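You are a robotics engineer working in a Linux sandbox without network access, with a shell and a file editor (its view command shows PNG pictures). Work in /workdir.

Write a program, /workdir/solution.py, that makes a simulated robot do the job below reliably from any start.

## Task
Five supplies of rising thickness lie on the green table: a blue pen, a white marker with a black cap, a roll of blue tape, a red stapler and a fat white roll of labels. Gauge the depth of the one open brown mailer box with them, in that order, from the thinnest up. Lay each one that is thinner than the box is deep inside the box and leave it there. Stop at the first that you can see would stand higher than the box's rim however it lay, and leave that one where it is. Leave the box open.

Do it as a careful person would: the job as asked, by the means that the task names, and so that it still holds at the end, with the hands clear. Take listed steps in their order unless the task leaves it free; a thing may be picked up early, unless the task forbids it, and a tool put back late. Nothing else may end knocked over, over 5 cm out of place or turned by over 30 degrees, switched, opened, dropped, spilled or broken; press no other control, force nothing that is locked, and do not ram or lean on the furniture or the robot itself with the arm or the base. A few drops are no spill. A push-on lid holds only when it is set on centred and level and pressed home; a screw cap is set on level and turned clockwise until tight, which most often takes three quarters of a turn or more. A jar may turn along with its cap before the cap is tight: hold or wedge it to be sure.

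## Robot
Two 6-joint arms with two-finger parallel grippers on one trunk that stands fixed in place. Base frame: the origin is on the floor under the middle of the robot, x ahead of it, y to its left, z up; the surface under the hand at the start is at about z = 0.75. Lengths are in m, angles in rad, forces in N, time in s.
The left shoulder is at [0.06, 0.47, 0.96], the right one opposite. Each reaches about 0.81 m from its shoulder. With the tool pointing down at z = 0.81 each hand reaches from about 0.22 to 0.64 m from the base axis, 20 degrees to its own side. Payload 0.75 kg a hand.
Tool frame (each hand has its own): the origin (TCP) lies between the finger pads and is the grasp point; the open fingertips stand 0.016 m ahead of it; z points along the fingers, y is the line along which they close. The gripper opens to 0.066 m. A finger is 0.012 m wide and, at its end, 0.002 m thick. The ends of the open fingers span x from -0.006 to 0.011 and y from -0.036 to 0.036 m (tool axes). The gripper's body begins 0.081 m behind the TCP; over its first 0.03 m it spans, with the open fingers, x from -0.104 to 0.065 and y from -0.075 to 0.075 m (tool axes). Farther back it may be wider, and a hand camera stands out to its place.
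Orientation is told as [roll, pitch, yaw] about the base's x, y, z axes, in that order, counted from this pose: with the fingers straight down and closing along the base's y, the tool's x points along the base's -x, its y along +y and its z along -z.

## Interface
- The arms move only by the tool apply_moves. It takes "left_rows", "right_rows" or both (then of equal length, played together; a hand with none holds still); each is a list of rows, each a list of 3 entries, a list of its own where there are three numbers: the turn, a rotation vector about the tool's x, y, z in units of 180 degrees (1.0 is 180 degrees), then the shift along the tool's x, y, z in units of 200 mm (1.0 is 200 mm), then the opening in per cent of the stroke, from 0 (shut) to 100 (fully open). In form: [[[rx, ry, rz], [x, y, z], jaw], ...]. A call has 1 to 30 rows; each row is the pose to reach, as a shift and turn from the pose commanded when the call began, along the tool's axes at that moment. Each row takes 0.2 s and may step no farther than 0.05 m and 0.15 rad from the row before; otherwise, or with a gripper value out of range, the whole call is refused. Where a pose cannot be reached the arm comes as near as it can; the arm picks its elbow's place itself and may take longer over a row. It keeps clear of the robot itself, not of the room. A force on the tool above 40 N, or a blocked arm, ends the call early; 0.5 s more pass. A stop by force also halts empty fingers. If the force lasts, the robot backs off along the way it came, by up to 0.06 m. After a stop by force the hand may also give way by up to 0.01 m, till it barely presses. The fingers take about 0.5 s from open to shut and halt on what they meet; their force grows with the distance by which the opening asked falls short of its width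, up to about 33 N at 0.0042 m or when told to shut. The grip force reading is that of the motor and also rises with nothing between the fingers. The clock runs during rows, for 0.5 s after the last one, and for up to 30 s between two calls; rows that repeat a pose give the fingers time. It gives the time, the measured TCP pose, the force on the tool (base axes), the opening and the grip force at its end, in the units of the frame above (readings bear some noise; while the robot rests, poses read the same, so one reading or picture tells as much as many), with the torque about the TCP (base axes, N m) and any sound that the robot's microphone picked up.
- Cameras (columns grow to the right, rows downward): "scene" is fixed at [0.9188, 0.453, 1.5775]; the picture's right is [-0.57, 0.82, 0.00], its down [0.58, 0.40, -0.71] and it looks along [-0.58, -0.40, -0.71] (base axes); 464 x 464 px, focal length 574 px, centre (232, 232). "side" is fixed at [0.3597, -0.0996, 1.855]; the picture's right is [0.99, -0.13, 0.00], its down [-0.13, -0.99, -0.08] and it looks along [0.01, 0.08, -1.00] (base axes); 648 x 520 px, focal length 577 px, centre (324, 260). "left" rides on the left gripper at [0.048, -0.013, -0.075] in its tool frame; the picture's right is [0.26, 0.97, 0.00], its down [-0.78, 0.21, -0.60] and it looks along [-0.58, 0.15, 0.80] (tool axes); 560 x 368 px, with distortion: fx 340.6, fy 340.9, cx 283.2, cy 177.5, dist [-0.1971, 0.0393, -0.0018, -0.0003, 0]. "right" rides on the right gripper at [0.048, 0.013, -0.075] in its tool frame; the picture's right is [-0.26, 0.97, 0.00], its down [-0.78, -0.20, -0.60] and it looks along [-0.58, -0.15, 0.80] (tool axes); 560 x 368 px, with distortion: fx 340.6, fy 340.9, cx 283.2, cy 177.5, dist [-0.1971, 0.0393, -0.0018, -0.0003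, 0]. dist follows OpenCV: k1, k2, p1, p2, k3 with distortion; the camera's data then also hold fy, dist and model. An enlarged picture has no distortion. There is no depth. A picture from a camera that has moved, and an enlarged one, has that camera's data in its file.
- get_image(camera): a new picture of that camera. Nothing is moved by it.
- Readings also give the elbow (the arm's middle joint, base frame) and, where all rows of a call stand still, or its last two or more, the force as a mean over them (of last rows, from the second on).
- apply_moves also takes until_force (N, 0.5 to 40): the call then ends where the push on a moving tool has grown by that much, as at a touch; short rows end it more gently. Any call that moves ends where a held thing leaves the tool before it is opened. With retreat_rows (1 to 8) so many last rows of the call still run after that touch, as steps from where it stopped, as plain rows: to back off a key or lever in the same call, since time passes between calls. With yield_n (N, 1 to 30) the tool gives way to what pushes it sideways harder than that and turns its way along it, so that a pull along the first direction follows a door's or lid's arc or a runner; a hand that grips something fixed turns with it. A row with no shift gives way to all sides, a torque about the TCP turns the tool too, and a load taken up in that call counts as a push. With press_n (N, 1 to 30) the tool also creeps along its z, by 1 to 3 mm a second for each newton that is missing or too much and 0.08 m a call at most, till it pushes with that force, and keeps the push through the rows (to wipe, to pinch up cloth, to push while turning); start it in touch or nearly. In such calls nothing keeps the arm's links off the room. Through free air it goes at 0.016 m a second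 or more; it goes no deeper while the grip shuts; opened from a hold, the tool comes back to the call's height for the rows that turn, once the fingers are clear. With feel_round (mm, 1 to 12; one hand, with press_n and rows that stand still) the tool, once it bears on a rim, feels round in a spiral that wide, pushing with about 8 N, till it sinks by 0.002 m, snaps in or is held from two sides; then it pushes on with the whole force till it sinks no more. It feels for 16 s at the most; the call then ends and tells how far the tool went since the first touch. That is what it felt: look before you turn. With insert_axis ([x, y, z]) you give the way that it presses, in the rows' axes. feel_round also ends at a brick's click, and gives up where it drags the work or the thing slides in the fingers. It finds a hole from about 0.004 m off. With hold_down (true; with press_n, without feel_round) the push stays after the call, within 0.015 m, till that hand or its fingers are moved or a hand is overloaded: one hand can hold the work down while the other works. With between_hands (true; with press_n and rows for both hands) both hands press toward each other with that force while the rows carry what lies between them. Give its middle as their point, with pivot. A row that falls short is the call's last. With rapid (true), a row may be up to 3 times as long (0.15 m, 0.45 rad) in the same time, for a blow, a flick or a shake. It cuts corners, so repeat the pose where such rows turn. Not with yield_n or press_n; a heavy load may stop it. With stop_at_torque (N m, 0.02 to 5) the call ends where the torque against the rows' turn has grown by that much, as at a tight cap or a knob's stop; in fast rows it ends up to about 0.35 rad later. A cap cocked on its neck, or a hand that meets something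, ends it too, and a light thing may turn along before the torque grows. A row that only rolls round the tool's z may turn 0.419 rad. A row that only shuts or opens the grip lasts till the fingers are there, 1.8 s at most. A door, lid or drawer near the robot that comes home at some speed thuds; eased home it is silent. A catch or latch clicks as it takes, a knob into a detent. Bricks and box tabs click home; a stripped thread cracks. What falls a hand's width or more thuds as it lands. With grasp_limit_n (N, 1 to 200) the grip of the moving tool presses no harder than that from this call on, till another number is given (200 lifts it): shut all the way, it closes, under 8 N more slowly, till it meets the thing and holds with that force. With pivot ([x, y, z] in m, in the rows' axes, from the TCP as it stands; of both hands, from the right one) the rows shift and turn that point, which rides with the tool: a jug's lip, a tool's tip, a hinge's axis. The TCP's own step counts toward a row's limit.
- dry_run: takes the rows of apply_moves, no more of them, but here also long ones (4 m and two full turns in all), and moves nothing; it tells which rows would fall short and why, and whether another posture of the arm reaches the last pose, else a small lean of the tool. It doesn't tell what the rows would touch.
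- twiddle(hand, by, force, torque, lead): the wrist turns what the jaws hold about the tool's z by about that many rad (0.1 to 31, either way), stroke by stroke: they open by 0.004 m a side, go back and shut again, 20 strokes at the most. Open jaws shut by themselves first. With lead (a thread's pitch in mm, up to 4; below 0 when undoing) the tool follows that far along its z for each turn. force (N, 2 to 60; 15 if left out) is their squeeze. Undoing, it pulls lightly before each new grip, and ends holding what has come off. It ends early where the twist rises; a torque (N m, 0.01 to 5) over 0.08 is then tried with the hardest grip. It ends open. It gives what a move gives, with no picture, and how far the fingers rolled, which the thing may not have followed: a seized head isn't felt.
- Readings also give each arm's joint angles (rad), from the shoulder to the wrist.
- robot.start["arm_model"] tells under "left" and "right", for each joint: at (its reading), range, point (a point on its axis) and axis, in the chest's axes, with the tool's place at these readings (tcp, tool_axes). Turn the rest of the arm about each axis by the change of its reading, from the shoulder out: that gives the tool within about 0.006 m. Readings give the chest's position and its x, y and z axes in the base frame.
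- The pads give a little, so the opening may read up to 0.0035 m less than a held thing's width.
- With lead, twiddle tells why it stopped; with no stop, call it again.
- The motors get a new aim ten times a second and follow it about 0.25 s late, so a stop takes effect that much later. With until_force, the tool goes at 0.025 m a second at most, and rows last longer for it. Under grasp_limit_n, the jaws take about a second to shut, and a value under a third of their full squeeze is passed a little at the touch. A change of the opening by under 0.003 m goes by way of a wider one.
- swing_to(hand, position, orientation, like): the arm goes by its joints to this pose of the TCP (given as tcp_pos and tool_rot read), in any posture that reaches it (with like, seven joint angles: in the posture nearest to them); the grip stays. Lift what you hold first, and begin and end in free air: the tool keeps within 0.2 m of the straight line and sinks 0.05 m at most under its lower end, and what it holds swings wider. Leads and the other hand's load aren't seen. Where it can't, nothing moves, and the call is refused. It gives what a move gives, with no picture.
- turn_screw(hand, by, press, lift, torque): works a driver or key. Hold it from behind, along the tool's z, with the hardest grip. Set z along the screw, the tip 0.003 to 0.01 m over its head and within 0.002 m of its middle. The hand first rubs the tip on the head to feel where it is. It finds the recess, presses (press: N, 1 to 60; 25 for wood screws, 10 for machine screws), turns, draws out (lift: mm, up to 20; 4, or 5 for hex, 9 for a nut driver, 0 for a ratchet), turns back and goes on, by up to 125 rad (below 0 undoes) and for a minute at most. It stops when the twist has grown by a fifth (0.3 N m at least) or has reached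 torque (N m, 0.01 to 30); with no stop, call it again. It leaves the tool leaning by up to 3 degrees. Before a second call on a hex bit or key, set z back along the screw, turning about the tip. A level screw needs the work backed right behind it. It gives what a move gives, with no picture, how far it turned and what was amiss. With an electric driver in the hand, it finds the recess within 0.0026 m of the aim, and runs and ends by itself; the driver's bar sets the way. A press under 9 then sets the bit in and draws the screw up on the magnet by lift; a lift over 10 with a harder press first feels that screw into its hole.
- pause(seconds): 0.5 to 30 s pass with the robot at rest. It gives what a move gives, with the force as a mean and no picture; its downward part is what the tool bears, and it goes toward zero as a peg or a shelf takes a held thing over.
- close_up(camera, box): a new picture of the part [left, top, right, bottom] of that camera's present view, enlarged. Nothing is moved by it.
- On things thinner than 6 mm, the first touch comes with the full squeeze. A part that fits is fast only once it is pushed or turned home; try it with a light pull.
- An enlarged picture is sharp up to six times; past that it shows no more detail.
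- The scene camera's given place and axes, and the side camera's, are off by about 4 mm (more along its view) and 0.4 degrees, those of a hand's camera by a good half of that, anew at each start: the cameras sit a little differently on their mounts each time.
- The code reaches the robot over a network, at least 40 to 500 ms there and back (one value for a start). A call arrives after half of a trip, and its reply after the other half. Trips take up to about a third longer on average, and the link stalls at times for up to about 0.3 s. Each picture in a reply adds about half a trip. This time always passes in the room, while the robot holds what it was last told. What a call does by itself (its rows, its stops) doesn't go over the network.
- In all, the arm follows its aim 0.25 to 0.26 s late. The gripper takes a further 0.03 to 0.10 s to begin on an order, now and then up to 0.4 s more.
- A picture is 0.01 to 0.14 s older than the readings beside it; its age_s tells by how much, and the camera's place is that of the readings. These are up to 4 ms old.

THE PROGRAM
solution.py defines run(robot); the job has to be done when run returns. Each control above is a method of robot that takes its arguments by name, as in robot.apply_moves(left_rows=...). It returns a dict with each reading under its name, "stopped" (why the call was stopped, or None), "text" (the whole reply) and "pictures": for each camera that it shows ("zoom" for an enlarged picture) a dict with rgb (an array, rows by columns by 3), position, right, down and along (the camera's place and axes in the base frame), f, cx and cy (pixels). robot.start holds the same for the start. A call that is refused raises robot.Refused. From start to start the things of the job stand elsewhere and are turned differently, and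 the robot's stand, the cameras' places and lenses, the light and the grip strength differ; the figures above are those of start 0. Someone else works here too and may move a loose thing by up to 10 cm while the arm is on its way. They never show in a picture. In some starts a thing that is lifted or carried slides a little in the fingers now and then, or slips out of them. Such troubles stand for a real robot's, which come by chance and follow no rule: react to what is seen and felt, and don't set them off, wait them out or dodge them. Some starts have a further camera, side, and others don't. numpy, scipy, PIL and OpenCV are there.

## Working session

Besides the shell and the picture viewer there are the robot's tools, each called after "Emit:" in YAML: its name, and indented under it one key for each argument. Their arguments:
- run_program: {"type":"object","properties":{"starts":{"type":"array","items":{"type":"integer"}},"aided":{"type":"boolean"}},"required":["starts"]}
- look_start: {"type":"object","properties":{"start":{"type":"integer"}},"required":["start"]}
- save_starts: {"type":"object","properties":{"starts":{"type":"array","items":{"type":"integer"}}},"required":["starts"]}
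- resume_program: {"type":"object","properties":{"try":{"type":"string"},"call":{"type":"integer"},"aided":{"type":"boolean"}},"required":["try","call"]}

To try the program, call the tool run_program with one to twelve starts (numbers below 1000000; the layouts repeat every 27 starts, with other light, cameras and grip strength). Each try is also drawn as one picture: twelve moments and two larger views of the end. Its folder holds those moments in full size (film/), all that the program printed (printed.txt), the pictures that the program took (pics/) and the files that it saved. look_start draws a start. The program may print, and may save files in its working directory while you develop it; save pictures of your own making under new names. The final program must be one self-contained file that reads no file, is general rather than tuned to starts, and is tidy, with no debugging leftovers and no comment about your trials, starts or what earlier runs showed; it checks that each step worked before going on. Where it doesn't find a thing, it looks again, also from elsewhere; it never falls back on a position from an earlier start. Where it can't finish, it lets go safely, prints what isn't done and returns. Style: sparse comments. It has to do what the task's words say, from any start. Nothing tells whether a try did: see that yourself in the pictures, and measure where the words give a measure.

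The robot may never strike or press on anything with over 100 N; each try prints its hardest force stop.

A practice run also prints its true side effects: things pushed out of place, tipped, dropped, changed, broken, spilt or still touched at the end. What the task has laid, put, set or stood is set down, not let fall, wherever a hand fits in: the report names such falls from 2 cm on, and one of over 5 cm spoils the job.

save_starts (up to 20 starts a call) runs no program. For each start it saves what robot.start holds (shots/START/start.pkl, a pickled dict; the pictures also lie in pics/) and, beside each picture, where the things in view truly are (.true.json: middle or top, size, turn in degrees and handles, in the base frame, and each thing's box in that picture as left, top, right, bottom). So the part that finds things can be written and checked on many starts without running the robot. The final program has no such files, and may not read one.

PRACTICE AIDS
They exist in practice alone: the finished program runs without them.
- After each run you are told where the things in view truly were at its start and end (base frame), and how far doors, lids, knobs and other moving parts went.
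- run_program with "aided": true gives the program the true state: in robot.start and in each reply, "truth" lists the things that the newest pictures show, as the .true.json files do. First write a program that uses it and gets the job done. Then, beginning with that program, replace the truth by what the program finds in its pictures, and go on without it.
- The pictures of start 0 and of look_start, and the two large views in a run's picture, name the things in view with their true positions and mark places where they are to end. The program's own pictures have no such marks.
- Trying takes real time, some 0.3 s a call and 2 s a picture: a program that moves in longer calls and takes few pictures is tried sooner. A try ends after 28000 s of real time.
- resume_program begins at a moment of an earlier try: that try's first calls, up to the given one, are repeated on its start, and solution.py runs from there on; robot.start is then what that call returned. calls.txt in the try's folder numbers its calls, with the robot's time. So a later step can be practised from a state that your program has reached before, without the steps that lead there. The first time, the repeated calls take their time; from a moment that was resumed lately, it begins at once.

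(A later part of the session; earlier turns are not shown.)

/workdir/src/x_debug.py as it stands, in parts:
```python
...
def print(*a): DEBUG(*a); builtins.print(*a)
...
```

Emit:
run_program:
  starts: [312,313,314,315,316,317,318,319,320,321,322,323]

```text
start 312: the program ran to its end; ended at 448 s after 217 calls; force stops 0; side effects: none; picture: runs/050_start312/film.png
truly, at the start (base frame, m): pen middle [0.308, 0.038, 0.755], turned 130.0 degrees; mailer box top [0.54, -0.078, 0.753], turned -90.0 degrees; marker pen middle [0.3, -0.155, 0.759], turned 179.0 degrees; masking tape middle [0.454, 0.336, 0.762], turned 74.0 degrees; stapler middle [0.422, -0.341, 0.766], turned 147.0 degrees; mailer box middle [0.541, -0.078, 0.792], turned -90.0 degrees; stapler arm middle [0.421, -0.34, 0.791], turned to -0.0 degrees (shut 0.0, open 9.0); dust flap middle [0.714, 0.091, 0.981], turned to 0.0 degrees (shut 0.0, open 60.0); dust flap middle [0.717, -0.244, 0.981], turned to 0.0 degrees (shut 0.0, open 60.0); mailer box lid middle [0.747, -0.076, 0.97], turned to 112.2 degrees (shut 0.0, open 112.0); label roll middle [0.325, -0.5, 0.803], turned -90.0 degrees
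truly, at the end (base frame, m): pen middle [0.52, -0.012, 0.758], turned -179.0 degrees; mailer box top [0.54, -0.078, 0.753], turned -90.0 degrees; marker pen middle [0.474, -0.157, 0.762], turned -47.0 degrees; masking tape middle [0.601, -0.18, 0.765], turned 92.0 degrees; stapler middle [0.56, -0.087, 0.769], turned -175.0 degrees; label roll middle [0.325, -0.5, 0.803], turned -90.0 degrees
truly, parts that move: stapler arm turns from 0 (shut) to 9 (open) degrees: -0 at the start, -0 to -0 on the way, -0 at the end; dust flap turns from 0 (shut) to 60 (open) degrees: 0 at the start, 0 to 0.1 on the way, 0.1 at the end; dust flap turns from 0 (shut) to 60 (open) degrees: 0 at the start, 0 to 0.1 on the way, 0.1 at the end; mailer box lid turns from 0 (shut) to 112 (open) degrees: 112.2 at the start, 112.2 to 112.4 on the way, 112.4 at the end; dust flap turns from 0 (shut) to 60 (open) degrees: 0 at the start, 0 to 0.1 on the way, 0.1 at the end; front flap turns from 0 (shut) to 90 (open) degrees: 90 at the start, 90 to 90 on the way, 90 at the end; front flap turns from 0 (shut) to 90 (open) degrees: 0 at the start, 0 to 0 on the way, 0 at the end; front flap turns from 0 (shut) to 90 (open) degrees: 0 at the start, 0 to 90 on the way, 0 at the end
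The box is 79 mm deep: it takes the pen, marker, tape, stapler.
Trying again: the fingers did not get the stapler.
Done.

start 313: the program ran to its end; ended at 467 s after 216 calls; force stops 0; side effects: none; picture: runs/050_start313/film.png
truly, at the start (base frame, m): pen middle [0.292, 0.249, 0.755], turned 20.0 degrees; mailer box top [0.563, 0.021, 0.753], turned 176.0 degrees; marker pen middle [0.279, -0.043, 0.759], turned 20.0 degrees; masking tape middle [0.359, 0.369, 0.762], turned -80.0 degrees; stapler middle [0.374, -0.246, 0.766], turned -95.0 degrees; dust flap middle [0.385, -0.143, 0.981], turned to 0.0 degrees (shut 0.0, open 60.0); mailer box lid middle [0.549, -0.186, 0.97], turned to 112.2 degrees (shut 0.0, open 112.0); stapler arm middle [0.374, -0.247, 0.791], turned to -0.0 degrees (shut 0.0, open 9.0); front flap middle [0.545, -0.254, 1.148], turned to 90.0 degrees (shut 0.0, open 90.0); label roll middle [0.271, -0.35, 0.803], turned -90.0 degrees; bagged navy top middle [0.617, 0.527, 0.782], turned -88.0 degrees; mailer box middle [0.563, 0.02, 0.792], turned 176.0 degrees; bagged checked shirt middle [0.672, 0.541, 0.763], turned -89.0 degrees
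truly, at the end (base frame, m): pen middle [0.512, 0.115, 0.757], turned -21.0 degrees; marker pen middle [0.541, -0.063, 0.763], turned 150.0 degrees; masking tape middle [0.648, 0.082, 0.765], turned -17.0 degrees; stapler middle [0.531, 0.036, 0.769], turned -36.0 degrees; label roll middle [0.271, -0.35, 0.803], turned -90.0 degrees; dust flap middle [0.384, -0.143, 0.981], turned to 0.1 degrees (shut 0.0, open 60.0)
truly, parts that move: dust flap turns from 0 (shut) to 60 (open) degrees: 0 at the start, 0 to 0.1 on the way, 0.1 at the end; mailer box lid turns from 0 (shut) to 112 (open) degrees: 112.2 at the start, 112.2 to 112.2 on the way, 112.2 at the end; stapler arm turns from 0 (shut) to 9 (open) degrees: -0 at the start, -0 to -0 on the way, -0 at the end; front flap turns from 0 (shut) to 90 (open) degrees: 90 at the start, 0 to 90 on the way, 0 at the end; dust flap turns from 0 (shut) to 60 (open) degrees: 0 at the start, 0 to 0.1 on the way, 0.1 at the end; dust flap turns from 0 (shut) to 60 (open) degrees: 0 at the start, 0 to 0.1 on the way, 0.1 at the end; front flap turns from 0 (shut) to 90 (open) degrees: 0 at the start, 0 to 0 on the way, 0 at the end; front flap turns from 0 (shut) to 90 (open) degrees: 90 at the start, 90 to 90 on the way, 90 at the end
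The box is 80 mm deep: it takes the pen, marker, tape, stapler.
Trying again: the marker is not where it was seen.
Done.

start 314: the program ran to its end; ended at 839 s after 325 calls; force stops 0; side effects: none; picture: runs/050_start314/film.png
truly, at the start (base frame, m): pen middle [0.383, 0.106, 0.755], turned -101.0 degrees; mailer box top [0.648, 0.047, 0.753], turned 89.0 degrees; marker pen middle [0.225, -0.128, 0.759], turned -115.0 degrees; masking tape middle [0.341, 0.32, 0.762], turned -142.0 degrees; stapler middle [0.341, -0.263, 0.766], turned 124.0 degrees; dust flap middle [0.471, -0.118, 0.981], turned to 0.0 degrees (shut 0.0, open 60.0); front flap middle [0.373, 0.05, 1.148], turned to 90.0 degrees (shut 0.0, open 90.0); dust flap middle [0.475, 0.216, 0.981], turned to 0.0 degrees (shut 0.0, open 60.0); mailer box lid middle [0.441, 0.049, 0.97], turned to 112.2 degrees (shut 0.0, open 112.0); stapler arm middle [0.34, -0.262, 0.791], turned to -0.0 degrees (shut 0.0, open 9.0); bagged grey top middle [0.529, -0.441, 0.783], turned -91.0 degrees; bagged light blue top middle [0.529, -0.472, 0.798], turned -88.0 degrees; bagged black top middle [0.557, -0.434, 0.764], turned -92.0 degrees; bagged rainbow top middle [0.585, -0.512, 0.815], turned -93.0 degrees; label roll middle [0.315, -0.45, 0.803], turned -90.0 degrees; mailer box middle [0.647, 0.047, 0.792], turned 89.0 degrees
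truly, at the end (base frame, m): pen middle [0.559, 0.103, 0.759], turned -62.0 degrees; mailer box top [0.648, 0.047, 0.753], turned 89.0 degrees; marker pen middle [0.603, 0.109, 0.762], turned -77.0 degrees; masking tape middle [0.676, 0.13, 0.765], turned 151.0 degrees; stapler middle [0.67, -0.015, 0.769], turned 61.0 degrees; front flap middle [0.368, 0.051, 1.147], turned to 90.1 degrees (shut 0.0, open 90.0); label roll middle [0.315, -0.45, 0.803], turned -90.0 degrees; mailer box lid middle [0.439, 0.05, 0.97], turned to 113.0 degrees (shut 0.0, open 112.0); dust flap middle [0.473, 0.217, 0.981], turned to 0.8 degrees (shut 0.0, open 60.0); dust flap middle [0.469, -0.118, 0.981], turned to 0.8 degrees (shut 0.0, open 60.0)
truly, parts that move: dust flap turns from 0 (shut) to 60 (open) degrees: 0 at the start, 0 to 0.4 on the way, 0.4 at the end; front flap turns from 0 (shut) to 90 (open) degrees: 90 at the start, 0 to 90.1 on the way, 90.1 at the end; dust flap turns from 0 (shut) to 60 (open) degrees: 0 at the start, 0 to 0 on the way, 0 at the end; mailer box lid turns from 0 (shut) to 112 (open) degrees: 112.2 at the start, 112.2 to 113 on the way, 113 at the end; stapler arm turns from 0 (shut) to 9 (open) degrees: -0 at the start, -0 to 1 on the way, -0 at the end; front flap turns from 0 (shut) to 90 (open) degrees: 90 at the start, 90 to 90 on the way, 90 at the end; front flap turns from 0 (shut) to 90 (open) degrees: 0 at the start, 0 to 0 on the way, 0 at the end; front flap turns from 0 (shut) to 90 (open) degrees: 0 at the start, 0 to 0 on the way, 0 at the end
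The box is 79 mm deep: it takes the pen, marker, tape, stapler.
Trying again: the pen is not where it was seen.
Trying again: the fingers did not get the pen.
Trying again: the fingers did not get the pen.
Done.

start 315: the program ran to its end; ended at 512 s after 215 calls; force stops 0; side effects: none; picture: runs/050_start315/film.png
truly, at the start (base frame, m): pen middle [0.332, 0.007, 0.755], turned -73.0 degrees; mailer box top [0.714, -0.131, 0.753], turned 5.0 degrees; marker pen middle [0.338, -0.217, 0.759], turned 130.0 degrees; masking tape middle [0.369, 0.293, 0.762], turned 74.0 degrees; stapler middle [0.413, -0.337, 0.766], turned 160.0 degrees; dust flap middle [0.533, 0.03, 0.981], turned to 0.0 degrees (shut 0.0, open 60.0); stapler arm middle [0.412, -0.337, 0.791], turned to -0.0 degrees (shut 0.0, open 9.0); label roll middle [0.351, -0.55, 0.803], turned -90.0 degrees; mailer box lid middle [0.697, 0.076, 0.97], turned to 112.2 degrees (shut 0.0, open 112.0); front flap middle [0.691, 0.143, 1.148], turned to 90.0 degrees (shut 0.0, open 90.0); mailer box middle [0.714, -0.13, 0.792], turned 5.0 degrees; bagged grey top middle [0.679, -0.541, 0.783], turned -91.0 degrees; bagged light blue top middle [0.679, -0.572, 0.798], turned -88.0 degrees
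truly, at the end (base frame, m): pen middle [0.658, -0.215, 0.758], turned -176.0 degrees; mailer box top [0.714, -0.131, 0.753], turned 5.0 degrees; marker pen middle [0.632, -0.048, 0.761], turned -172.0 degrees; masking tape middle [0.658, -0.061, 0.779], turned -124.0 degrees; stapler middle [0.642, -0.156, 0.769], turned 1.0 degrees
truly, parts that move: dust flap turns from 0 (shut) to 60 (open) degrees: 0 at the start, 0 to 0.5 on the way, 0.5 at the end; stapler arm turns from 0 (shut) to 9 (open) degrees: -0 at the start, -0 to 1.1 on the way, -0 at the end; mailer box lid turns from 0 (shut) to 112 (open) degrees: 112.2 at the start, 112.2 to 112.6 on the way, 112.6 at the end; front flap turns from 0 (shut) to 90 (open) degrees: 90 at the start, 0 to 90 on the way, 0 at the end; dust flap turns from 0 (shut) to 60 (open) degrees: 0 at the start, 0 to 0.4 on the way, 0.4 at the end; dust flap turns from 0 (shut) to 60 (open) degrees: 0 at the start, 0 to 0.4 on the way, 0.4 at the end; front flap turns from 0 (shut) to 90 (open) degrees: 90 at the start, 90 to 90 on the way, 90 at the end; front flap turns from 0 (shut) to 90 (open) degrees: 0 at the start, 0 to 0 on the way, 0 at the end
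The box is 80 mm deep: it takes the pen, marker, tape, stapler.
Trying again: the marker is not where it was seen.
Done.

start 316: the simulator could not run this start; take another

start 317: the program ran to its end; ended at 652 s after 297 calls; force stops 0; side effects: none; picture: runs/050_start317/film.png
truly, at the start (base frame, m): pen middle [0.307, 0.162, 0.755], turned -68.0 degrees; mailer box top [0.65, 0.023, 0.753], turned 100.0 degrees; marker pen middle [0.243, -0.106, 0.759], turned -71.0 degrees; masking tape middle [0.368, 0.458, 0.762], turned -24.0 degrees; stapler middle [0.368, -0.229, 0.766], turned 137.0 degrees; front flap middle [0.379, -0.027, 1.148], turned to 90.0 degrees (shut 0.0, open 90.0); dust flap middle [0.447, 0.156, 0.981], turned to 0.0 degrees (shut 0.0, open 60.0); mailer box lid middle [0.446, -0.014, 0.97], turned to 112.2 degrees (shut 0.0, open 112.0); dust flap middle [0.508, -0.173, 0.981], turned to 0.0 degrees (shut 0.0, open 60.0); stapler arm middle [0.367, -0.228, 0.791], turned to -0.0 degrees (shut 0.0, open 9.0); bagged navy top middle [0.617, 0.477, 0.782], turned -88.0 degrees; label roll middle [0.32, -0.358, 0.803], turned -90.0 degrees; mailer box middle [0.649, 0.023, 0.792], turned 100.0 degrees
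truly, at the end (base frame, m): pen middle [0.643, 0.102, 0.757], turned -64.0 degrees; marker pen middle [0.571, 0.054, 0.761], turned -58.0 degrees; masking tape middle [0.71, 0.119, 0.765], turned 52.0 degrees; stapler middle [0.63, 0.057, 0.769], turned -65.0 degrees; label roll middle [0.32, -0.358, 0.803], turned -90.0 degrees; dust flap middle [0.446, 0.158, 0.981], turned to 3.5 degrees (shut 0.0, open 60.0); front flap middle [0.378, -0.027, 1.148], turned to 90.7 degrees (shut 0.0, open 90.0); mailer box lid middle [0.446, -0.014, 0.97], turned to 112.4 degrees (shut 0.0, open 112.0)
truly, parts that move: front flap turns from 0 (shut) to 90 (open) degrees: 90 at the start, 0 to 90.7 on the way, 90.7 at the end; dust flap turns from 0 (shut) to 60 (open) degrees: 0 at the start, 0 to 2.5 on the way, 2.5 at the end; mailer box lid turns from 0 (shut) to 112 (open) degrees: 112.2 at the start, 112.2 to 112.4 on the way, 112.4 at the end; dust flap turns from 0 (shut) to 60 (open) degrees: 0 at the start, 0 to 3.5 on the way, 3.5 at the end; stapler arm turns from 0 (shut) to 9 (open) degrees: -0 at the start, -0 to 0.1 on the way, -0 at the end; dust flap turns from 0 (shut) to 60 (open) degrees: 0 at the start, 0 to 3.5 on the way, 3.5 at the end; front flap turns from 0 (shut) to 90 (open) degrees: 0 at the start, 0 to 0 on the way, 0 at the end; front flap turns from 0 (shut) to 90 (open) degrees: 0 at the start, 0 to 0 on the way, 0 at the end
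The box is 79 mm deep: it takes the pen, marker, tape, stapler.
Trying again: the stapler slipped out of the fingers.
Done.

start 318: the program ran to its end; ended at 369 s after 158 calls; force stops 0; side effects: none; picture: runs/050_start318/film.png
truly, at the start (base frame, m): pen middle [0.265, 0.219, 0.755], turned 157.0 degrees; mailer box top [0.587, 0.08, 0.753], turned -169.0 degrees; marker pen middle [0.278, 0.052, 0.759], turned 20.0 degrees; masking tape middle [0.329, 0.371, 0.762], turned 131.0 degrees; stapler middle [0.266, -0.095, 0.766], turned 72.0 degrees; dust flap middle [0.458, -0.125, 0.981], turned to 0.0 degrees (shut 0.0, open 60.0); stapler arm middle [0.266, -0.094, 0.791], turned to -0.0 degrees (shut 0.0, open 9.0); mailer box lid middle [0.628, -0.123, 0.97], turned to 112.2 degrees (shut 0.0, open 112.0); label roll middle [0.32, -0.355, 0.803], turned -90.0 degrees; mailer box middle [0.587, 0.079, 0.792], turned -169.0 degrees; front flap middle [0.641, -0.19, 1.148], turned to 90.0 degrees (shut 0.0, open 90.0); bagged navy top middle [0.617, 0.477, 0.782], turned -88.0 degrees; dust flap middle [0.786, -0.059, 0.981], turned to 0.0 degrees (shut 0.0, open 60.0); bagged checked shirt middle [0.672, 0.491, 0.763], turned -89.0 degrees; bagged grey top middle [0.579, -0.391, 0.783], turned -91.0 degrees
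truly, at the end (base frame, m): pen middle [0.491, 0.117, 0.758], turned 55.0 degrees; mailer box top [0.587, 0.08, 0.753], turned -169.0 degrees; marker pen middle [0.529, 0.009, 0.762], turned 139.0 degrees; masking tape middle [0.658, 0.148, 0.765], turned -31.0 degrees; stapler middle [0.579, 0.049, 0.769], turned 135.0 degrees; label roll middle [0.32, -0.355, 0.803], turned -90.0 degrees; dust flap middle [0.458, -0.126, 0.981], turned to 0.2 degrees (shut 0.0, open 60.0)
truly, parts that move: dust flap turns from 0 (shut) to 60 (open) degrees: 0 at the start, 0 to 0 on the way, 0 at the end; stapler arm turns from 0 (shut) to 9 (open) degrees: -0 at the start, -0 to -0 on the way, -0 at the end; mailer box lid turns from 0 (shut) to 112 (open) degrees: 112.2 at the start, 112.2 to 112.4 on the way, 112.4 at the end; front flap turns from 0 (shut) to 90 (open) degrees: 90 at the start, 0 to 90 on the way, 0 at the end; dust flap turns from 0 (shut) to 60 (open) degrees: 0 at the start, 0 to 0.1 on the way, 0.1 at the end; dust flap turns from 0 (shut) to 60 (open) degrees: 0 at the start, 0 to 0.2 on the way, 0.2 at the end; front flap turns from 0 (shut) to 90 (open) degrees: 90 at the start, 90 to 90 on the way, 90 at the end; front flap turns from 0 (shut) to 90 (open) degrees: 0 at the start, 0 to 0 on the way, 0 at the end
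The box is 79 mm deep: it takes the pen, marker, tape, stapler.
Done.

start 319: the program ran to its end; ended at 444 s after 217 calls; force stops 0; side effects: none; picture: runs/050_start319/film.png
truly, at the start (base frame, m): pen middle [0.329, 0.015, 0.755], turned 36.0 degrees; mailer box top [0.641, -0.011, 0.753], turned -172.0 degrees; marker pen middle [0.301, -0.107, 0.759], turned 157.0 degrees; masking tape middle [0.266, 0.374, 0.762], turned 17.0 degrees; stapler middle [0.258, -0.254, 0.766], turned -140.0 degrees; dust flap middle [0.499, -0.208, 0.981], turned to 0.0 degrees (shut 0.0, open 60.0); stapler arm middle [0.257, -0.255, 0.791], turned to -0.0 degrees (shut 0.0, open 9.0); mailer box lid middle [0.669, -0.217, 0.97], turned to 112.2 degrees (shut 0.0, open 112.0); front flap middle [0.678, -0.284, 1.148], turned to 90.0 degrees (shut 0.0, open 90.0); label roll middle [0.252, -0.45, 0.803], turned -90.0 degrees; mailer box middle [0.641, -0.012, 0.792], turned -172.0 degrees
truly, at the end (base frame, m): pen middle [0.631, -0.099, 0.757], turned 40.0 degrees; mailer box top [0.641, -0.011, 0.753], turned -172.0 degrees; marker pen middle [0.604, -0.074, 0.761], turned -136.0 degrees; masking tape middle [0.664, 0.048, 0.765], turned -128.0 degrees; stapler middle [0.56, 0.019, 0.769], turned 91.0 degrees; label roll middle [0.252, -0.45, 0.803], turned -90.0 degrees; dust flap middle [0.499, -0.208, 0.981], turned to 0.1 degrees (shut 0.0, open 60.0)
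truly, parts that move: dust flap turns from 0 (shut) to 60 (open) degrees: 0 at the start, 0 to 0.1 on the way, 0.1 at the end; stapler arm turns from 0 (shut) to 9 (open) degrees: -0 at the start, -0 to -0 on the way, -0 at the end; mailer box lid turns from 0 (shut) to 112 (open) degrees: 112.2 at the start, 112.2 to 112.4 on the way, 112.4 at the end; front flap turns from 0 (shut) to 90 (open) degrees: 90 at the start, 0 to 90 on the way, 0 at the end; dust flap turns from 0 (shut) to 60 (open) degrees: 0 at the start, 0 to 0 on the way, 0 at the end; dust flap turns from 0 (shut) to 60 (open) degrees: 0 at the start, 0 to 0 on the way, 0 at the end; front flap turns from 0 (shut) to 90 (open) degrees: 0 at the start, 0 to 0 on the way, 0 at the end; front flap turns from 0 (shut) to 90 (open) degrees: 90 at the start, 90 to 90 on the way, 90 at the end
The box is 81 mm deep: it takes the pen, marker, tape, stapler.
Trying again: the tape is not where it was seen.
Done.

start 320: the simulator could not run this start; take another

start 321: the program ran to its end; ended at 685 s after 257 calls; force stops 0; side effects: none; picture: runs/050_start321/film.png
truly, at the start (base frame, m): pen middle [0.265, 0.288, 0.755], turned 122.0 degrees; mailer box top [0.569, 0.123, 0.753], turned 168.0 degrees; marker pen middle [0.267, 0.1, 0.759], turned 8.0 degrees; masking tape middle [0.336, 0.482, 0.762], turned -83.0 degrees; stapler middle [0.239, -0.086, 0.766], turned -61.0 degrees; dust flap middle [0.37, -0.015, 0.981], turned to 0.0 degrees (shut 0.0, open 60.0); front flap middle [0.514, -0.147, 1.148], turned to 90.0 degrees (shut 0.0, open 90.0); mailer box lid middle [0.527, -0.08, 0.97], turned to 112.2 degrees (shut 0.0, open 112.0);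 stapler arm middle [0.24, -0.087, 0.791], turned to -0.0 degrees (shut 0.0, open 9.0); bagged navy top middle [0.617, 0.527, 0.782], turned -88.0 degrees; dust flap middle [0.698, -0.083, 0.981], turned to 0.0 degrees (shut 0.0, open 60.0); label roll middle [0.243, -0.35, 0.803], turned -90.0 degrees; mailer box middle [0.569, 0.122, 0.792], turned 168.0 degrees
truly, at the end (base frame, m): pen middle [0.616, 0.049, 0.758], turned -148.0 degrees; mailer box top [0.569, 0.123, 0.753], turned 168.0 degrees; marker pen middle [0.489, 0.083, 0.762], turned 145.0 degrees; masking tape middle [0.663, 0.172, 0.765], turned 136.0 degrees; stapler middle [0.537, 0.173, 0.769], turned 128.0 degrees; label roll middle [0.243, -0.35, 0.803], turned -90.0 degrees; dust flap middle [0.369, -0.017, 0.981], turned to 0.5 degrees (shut 0.0, open 60.0)
truly, parts that move: dust flap turns from 0 (shut) to 60 (open) degrees: 0 at the start, 0 to 0 on the way, 0 at the end; front flap turns from 0 (shut) to 90 (open) degrees: 90 at the start, 0 to 90.1 on the way, 90.1 at the end; mailer box lid turns from 0 (shut) to 112 (open) degrees: 112.2 at the start, 112.2 to 112.7 on the way, 112.7 at the end; stapler arm turns from 0 (shut) to 9 (open) degrees: -0 at the start, -0 to 1.1 on the way, -0 at the end; dust flap turns from 0 (shut) to 60 (open) degrees: 0 at the start, 0 to 0 on the way, 0 at the end; dust flap turns from 0 (shut) to 60 (open) degrees: 0 at the start, 0 to 0.5 on the way, 0.5 at the end; front flap turns from 0 (shut) to 90 (open) degrees: 0 at the start, 0 to 0 on the way, 0 at the end; front flap turns from 0 (shut) to 90 (open) degrees: 0 at the start, 0 to 0 on the way, 0 at the end
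The box is 81 mm deep: it takes the pen, marker, tape, stapler.
Done.

start 322: the program ran to its end; ended at 837 s after 324 calls; force stops 1, the hardest at 40 N; side effects: none; picture: runs/050_start322/film.png
truly, at the start (base frame, m): pen middle [0.352, 0.035, 0.755], turned -11.0 degrees; mailer box top [0.633, -0.034, 0.753], turned 101.0 degrees; marker pen middle [0.23, -0.057, 0.759], turned -79.0 degrees; masking tape middle [0.398, 0.296, 0.762], turned 122.0 degrees; stapler middle [0.326, -0.363, 0.766], turned 31.0 degrees; dust flap middle [0.429, 0.097, 0.981], turned to 0.0 degrees (shut 0.0, open 60.0); front flap middle [0.363, -0.087, 1.148], turned to 90.0 degrees (shut 0.0, open 90.0); mailer box lid middle [0.429, -0.074, 0.97], turned to 112.2 degrees (shut 0.0, open 112.0); dust flap middle [0.493, -0.232, 0.981], turned to 0.0 degrees (shut 0.0, open 60.0); stapler arm middle [0.327, -0.362, 0.791], turned to -0.0 degrees (shut 0.0, open 9.0); mailer box middle [0.632, -0.034, 0.792], turned 101.0 degrees; bagged navy top middle [0.617, 0.427, 0.782], turned -88.0 degrees; label roll middle [0.32, -0.488, 0.803], turned -90.0 degrees
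truly, at the end (base frame, m): pen middle [0.594, 0.019, 0.758], turned -58.0 degrees; mailer box top [0.633, -0.034, 0.753], turned 101.0 degrees; marker pen middle [0.609, -0.077, 0.761], turned -2.0 degrees; masking tape middle [0.565, -0.011, 0.771], turned -57.0 degrees; stapler middle [0.661, 0.02, 0.769], turned 121.0 degrees; front flap middle [0.359, -0.088, 1.147], turned to 90.1 degrees (shut 0.0, open 90.0); dust flap middle [0.427, 0.096, 0.981], turned to 0.6 degrees (shut 0.0, open 60.0); mailer box lid middle [0.428, -0.074, 0.97], turned to 112.9 degrees (shut 0.0, open 112.0); label roll middle [0.32, -0.488, 0.803], turned -90.0 degrees
truly, parts that move: dust flap turns from 0 (shut) to 60 (open) degrees: 0 at the start, 0 to 0.4 on the way, 0.4 at the end; front flap turns from 0 (shut) to 90 (open) degrees: 90 at the start, 90 to 90.1 on the way, 90.1 at the end; mailer box lid turns from 0 (shut) to 112 (open) degrees: 112.2 at the start, 112.2 to 112.9 on the way, 112.9 at the end; dust flap turns from 0 (shut) to 60 (open) degrees: 0 at the start, 0 to 0.3 on the way, 0.3 at the end; stapler arm turns from 0 (shut) to 9 (open) degrees: -0 at the start, -0 to -0 on the way, -0 at the end; mailer box lid turns from 0 (shut) to 112 (open) degrees: 112.2 at the start, 112.2 to 112.9 on the way, 112.9 at the end; front flap turns from 0 (shut) to 90 (open) degrees: 0 at the start, 0 to 0 on the way, 0 at the end; front flap turns from 0 (shut) to 90 (open) degrees: 90 at the start, 90 to 90 on the way, 90 at the end
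The box is 79 mm deep: it takes the pen, marker, tape, stapler.
Trying again: the pen is not where it was seen.
Done.

start 323: the program ran to its end; ended at 533 s after 219 calls; force stops 0; side effects: none; picture: runs/050_start323/film.png
truly, at the start (base frame, m): pen middle [0.258, 0.266, 0.755], turned 157.0 degrees; mailer box top [0.55, 0.107, 0.753], turned 87.0 degrees; marker pen middle [0.302, 0.056, 0.759], turned -18.0 degrees; masking tape middle [0.276, 0.488, 0.762], turned 116.0 degrees; stapler middle [0.297, -0.16, 0.766], turned -15.0 degrees; dust flap middle [0.384, 0.283, 0.981], turned to 0.0 degrees (shut 0.0, open 60.0); front flap middle [0.275, 0.121, 1.148], turned to 90.0 degrees (shut 0.0, open 90.0); mailer box lid middle [0.343, 0.118, 0.97], turned to 112.2 degrees (shut 0.0, open 112.0); label roll middle [0.253, -0.35, 0.803], turned -90.0 degrees; bagged light blue top middle [0.579, -0.372, 0.798], turned -88.0 degrees; bagged rainbow top middle [0.635, -0.412, 0.815], turned -93.0 degrees; bagged grey top middle [0.579, -0.341, 0.783], turned -91.0 degrees; dust flap middle [0.366, -0.051, 0.981], turned to 0.0 degrees (shut 0.0, open 60.0); bagged black top middle [0.607, -0.334, 0.764], turned -92.0 degrees; stapler arm middle [0.298, -0.16, 0.791], turned to -0.0 degrees (shut 0.0, open 9.0); mailer box middle [0.549, 0.107, 0.792], turned 87.0 degrees
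truly, at the end (base frame, m): pen middle [0.639, 0.128, 0.757], turned 109.0 degrees; mailer box top [0.55, 0.107, 0.753], turned 87.0 degrees; marker pen middle [0.629, 0.196, 0.762], turned 133.0 degrees; masking tape middle [0.511, 0.184, 0.765], turned -140.0 degrees; stapler middle [0.564, 0.045, 0.769], turned -114.0 degrees; front flap middle [0.279, 0.121, 1.15], turned to 90.3 degrees (shut 0.0, open 90.0); label roll middle [0.253, -0.35, 0.803], turned -90.0 degrees; mailer box lid middle [0.345, 0.118, 0.971], turned to 111.4 degrees (shut 0.0, open 112.0); dust flap middle [0.386, 0.284, 0.981], turned to 1.6 degrees (shut 0.0, open 60.0); dust flap middle [0.368, -0.052, 0.981], turned to 1.7 degrees (shut 0.0, open 60.0)
truly, parts that move: dust flap turns from 0 (shut) to 60 (open) degrees: 0 at the start, 0 to 0.4 on the way, 0.4 at the end; front flap turns from 0 (shut) to 90 (open) degrees: 90 at the start, 90 to 90.3 on the way, 90.3 at the end; mailer box lid turns from 0 (shut) to 112 (open) degrees: 112.2 at the start, 111.4 to 112.5 on the way, 111.4 at the end; dust flap turns from 0 (shut) to 60 (open) degrees: 0 at the start, 0 to 0.2 on the way, 0.2 at the end; stapler arm turns from 0 (shut) to 9 (open) degrees: -0 at the start, -0 to 0.1 on the way, -0 at the end; front flap turns from 0 (shut) to 90 (open) degrees: 0 at the start, 0 to 0 on the way, 0 at the end; mailer box lid turns from 0 (shut) to 112 (open) degrees: 112.2 at the start, 112.2 to 112.5 on the way, 112.5 at the end; mailer box lid turns from 0 (shut) to 112 (open) degrees: -0 at the start, -0 to -0 on the way, -0 at the end
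The box is 80 mm deep: it takes the pen, marker, tape, stapler.
Done.
```

```bash
cd /workdir && cmp solution.py final_050.py && cat > t_fin.py <<'E'
import numpy as np, math, sys, cv2, glob
D={312:((.54,-.078,-90),(.52,-.012,.758,-179),(.474,-.157,.762,-47),(.601,-.18,.765,0),(.56,-.087,.769,-175)),
313:((.563,.021,176),(.512,.115,.757,-21),(.541,-.063,.763,150),(.648,.082,.765,0),(.531,.036,.769,-36)),
314:((.648,.047,89),(.559,.103,.759,-62),(.603,.109,.762,-77),(.676,.13,.765,0),(.67,-.015,.769,61)),
315:((.714,-.131,5),(.658,-.215,.758,-176),(.632,-.048,.761,-172),(.658,-.061,.779,0),(.642,-.156,.769,1)),
317:((.65,.023,100),(.643,.102,.757,-64),(.571,.054,.761,-58),(.71,.119,.765,0),(.63,.057,.769,-65)),
318:((.587,.08,-169),(.491,.117,.758,55),(.529,.009,.762,139),(.658,.148,.765,0),(.579,.049,.769,135)),
319:((.641,-.011,-172),(.631,-.099,.757,40),(.604,-.074,.761,-136),(.664,.048,.765,0),(.56,.019,.769,91)),
321:((.569,.123,168),(.616,.049,.758,-148),(.489,.083,.762,145),(.663,.172,.765,0),(.537,.173,.769,128)),
322:((.633,-.034,101),(.594,.019,.758,-58),(.609,-.077,.761,-2),(.565,-.011,.771,0),(.661,.02,.769,121)),
323:((.55,.107,87),(.639,.128,.757,109),(.629,.196,.762,133),(.511,.184,.765,0),(.564,.045,.769,-114))}
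rot=lambda a:np.array([[math.cos(math.radians(a)),-math.sin(math.radians(a))],[math.sin(math.radians(a)),math.cos(math.radians(a))]])
S=((.142,.011,.005),(.135,.019,.009),(.112,.112,.0125),(.15,.038,.042))
for s,(b,*T) in D.items():
    out=[]
    for k,(t,(l,w,up)) in enumerate(zip(T,S)):
        C=np.array([(i*l/2,j*w/2) for i in(-1,1) for j in(-1,1)])@rot(t[3]).T if k!=2 else np.array([rot(a)@(l/2,0) for a in range(0,360,5)])
        Q=(C+t[:2]-b[:2])@rot(b[2]); top=2*t[2]-.753 if k==2 else t[2]+up
        out.append(f'{(np.array([.162,.1405])-abs(Q)).min()*1000:3.0f}/{(.834-top)*1000:2.0f}')
    print(s,'wall gap / below rim mm:',*out)
ims=[]
for d in sorted(glob.glob('runs/050_start3*')):
    P=sorted(glob.glob(d+'/pics/*_side.png')) or sorted(glob.glob(d+'/pics/*_scene.png'))
    if not P: continue
    im=cv2.resize(cv2.imread(P[-1]),(400,321),interpolation=cv2.INTER_AREA); cv2.putText(im,d[-3:],(4,18),0,.7,(255,0,255),2); ims.append(im)
while len(ims)%4: ims.append(0*ims[0])
cv2.imwrite('v/c2.png',np.vstack([np.hstack(ims[k:k+4]) for k in range(0,len(ims),4)]))
E
python t_fin.py
```

```text
312 wall gap / below rim mm:  49/71  22/63   4/57  44/23
313 wall gap / below rim mm:  24/72  17/62  18/57  55/23
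314 wall gap / below rim mm:  11/70  33/63  23/57  25/23
315 wall gap / below rim mm:  28/71  20/64  10/29  12/23
317 wall gap / below rim mm:  13/72  34/64   9/57  48/23
318 wall gap / below rim mm:  20/71  23/63  23/57  39/23
319 wall gap / below rim mm:  12/72  36/64  29/57  23/23
321 wall gap / below rim mm:  25/71  26/63  17/57  35/23
322 wall gap / below rim mm:  34/71  41/64  22/45  37/23
323 wall gap / below rim mm:  21/72  11/63  31/57  24/23
```

View /workdir/v/c2.png

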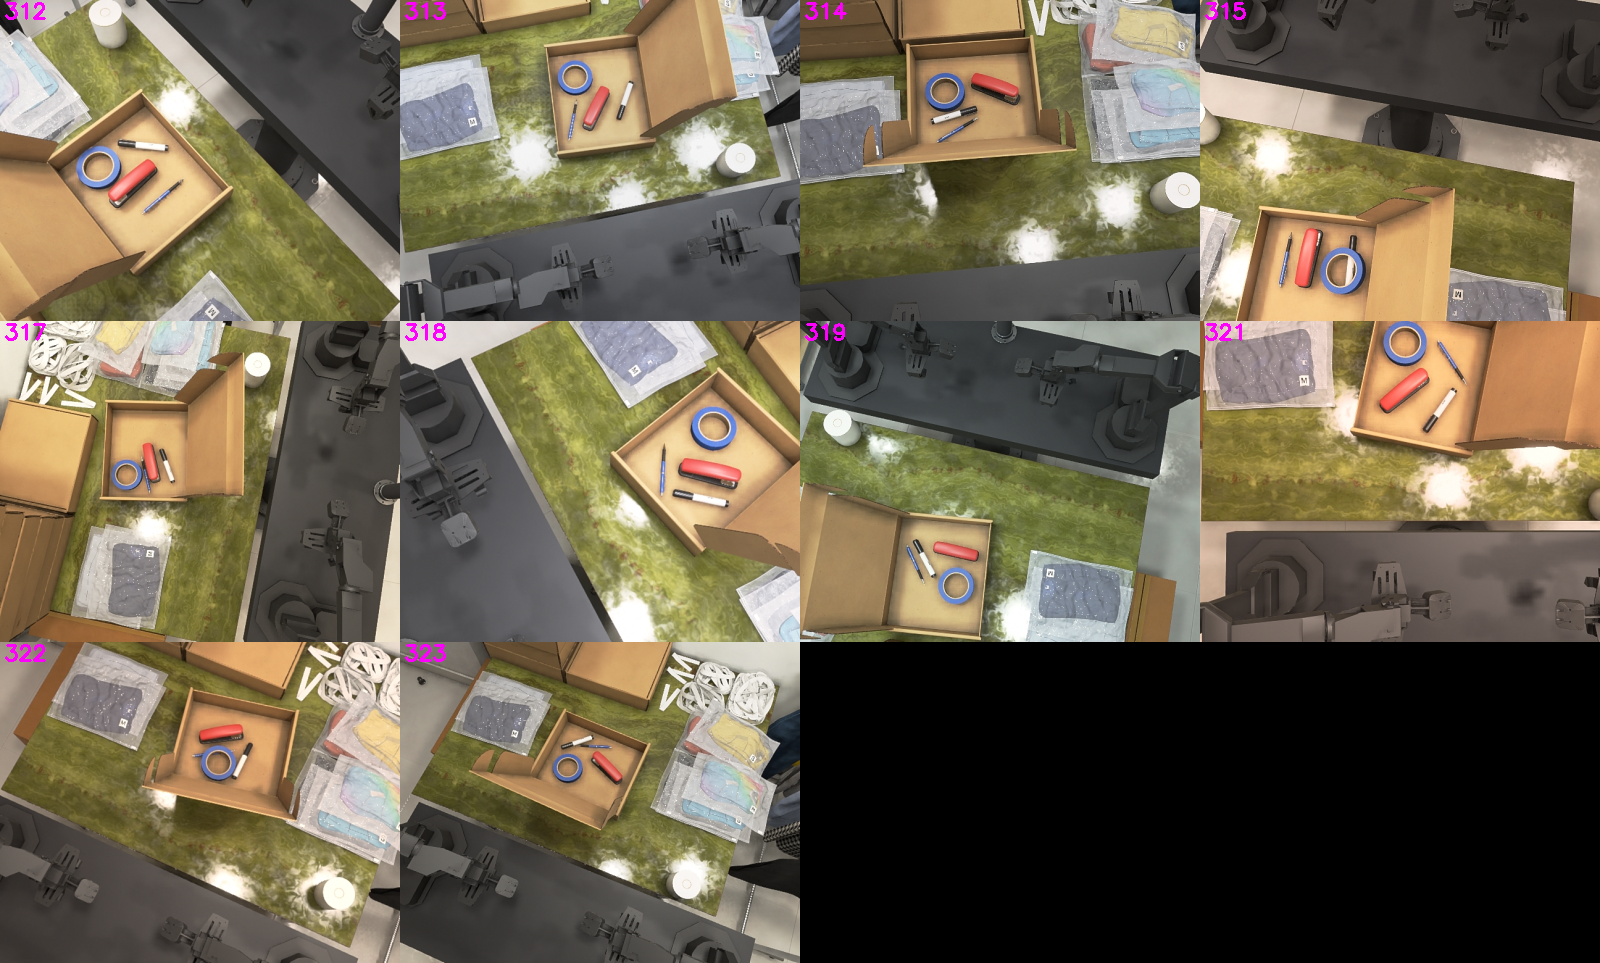

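```bash
cd /workdir && cmp solution.py final_050.py && echo identical && wc -l solution.py && python3 -m py_compile solution.py && echo compiles && grep -nE "truth|pickle|DEBUG|open\(|imwrite|\.save\(|np\.load" solution.py; grep -n "#" solution.py | head -60; ls -d */ | head -40
```

```text
identical
1839 solution.py
compiles
47:# ---------------------------------------------------------------- arms
145:# ---------------------------------------------------------------- things
153:# A stapler that has fallen on its side counts as a thing of its own, with its lever toward +y.
333:# ---------------------------------------------------------------- paths
494:# ---------------------------------------------------------------- grasps and places
496:# A carry is one row of numbers: which hand, how it grips, and how the thing lies when let go.
786:# ---------------------------------------------------------------- pictures
920:# ---------------------------------------------------------------- finding the things
922:# A contour sample: centre, tangent, outward direction, half sizes and rounding of its section, colour, weight.
954:# A point of one colour by which a thing is first noticed, and how wide the thing is there.
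1084:    # The stapler may be seen end-on and fill the picture, so its red area is compared instead of its outline.
1145:# ---------------------------------------------------------------- finding the box
1232:        # A standing lid can hide the place of a flat one, so a flat one has to fit clearly better.
1245:# ---------------------------------------------------------------- motion
1513:# ---------------------------------------------------------------- the job
1721:        # A thing held at a steep slope is let down further, so that it rests on its low end.
1733:        # The box is light: fingers that bear on its floor as they open would drag it along.
1738:        # A stapler that has slid down in the fingers reaches the floor early.
1749:            # The lower finger has pressed the base down, and is drawn out level from under the lever.
1791:                    # What has fallen into the box is laid anew, if the hand can get at it there.
__pycache__/
pics/
runs/
shots/
src/
src_014/
src_017/
src_023/
src_027/
src_033/
src_042/
src_old/
start0/
v/
```

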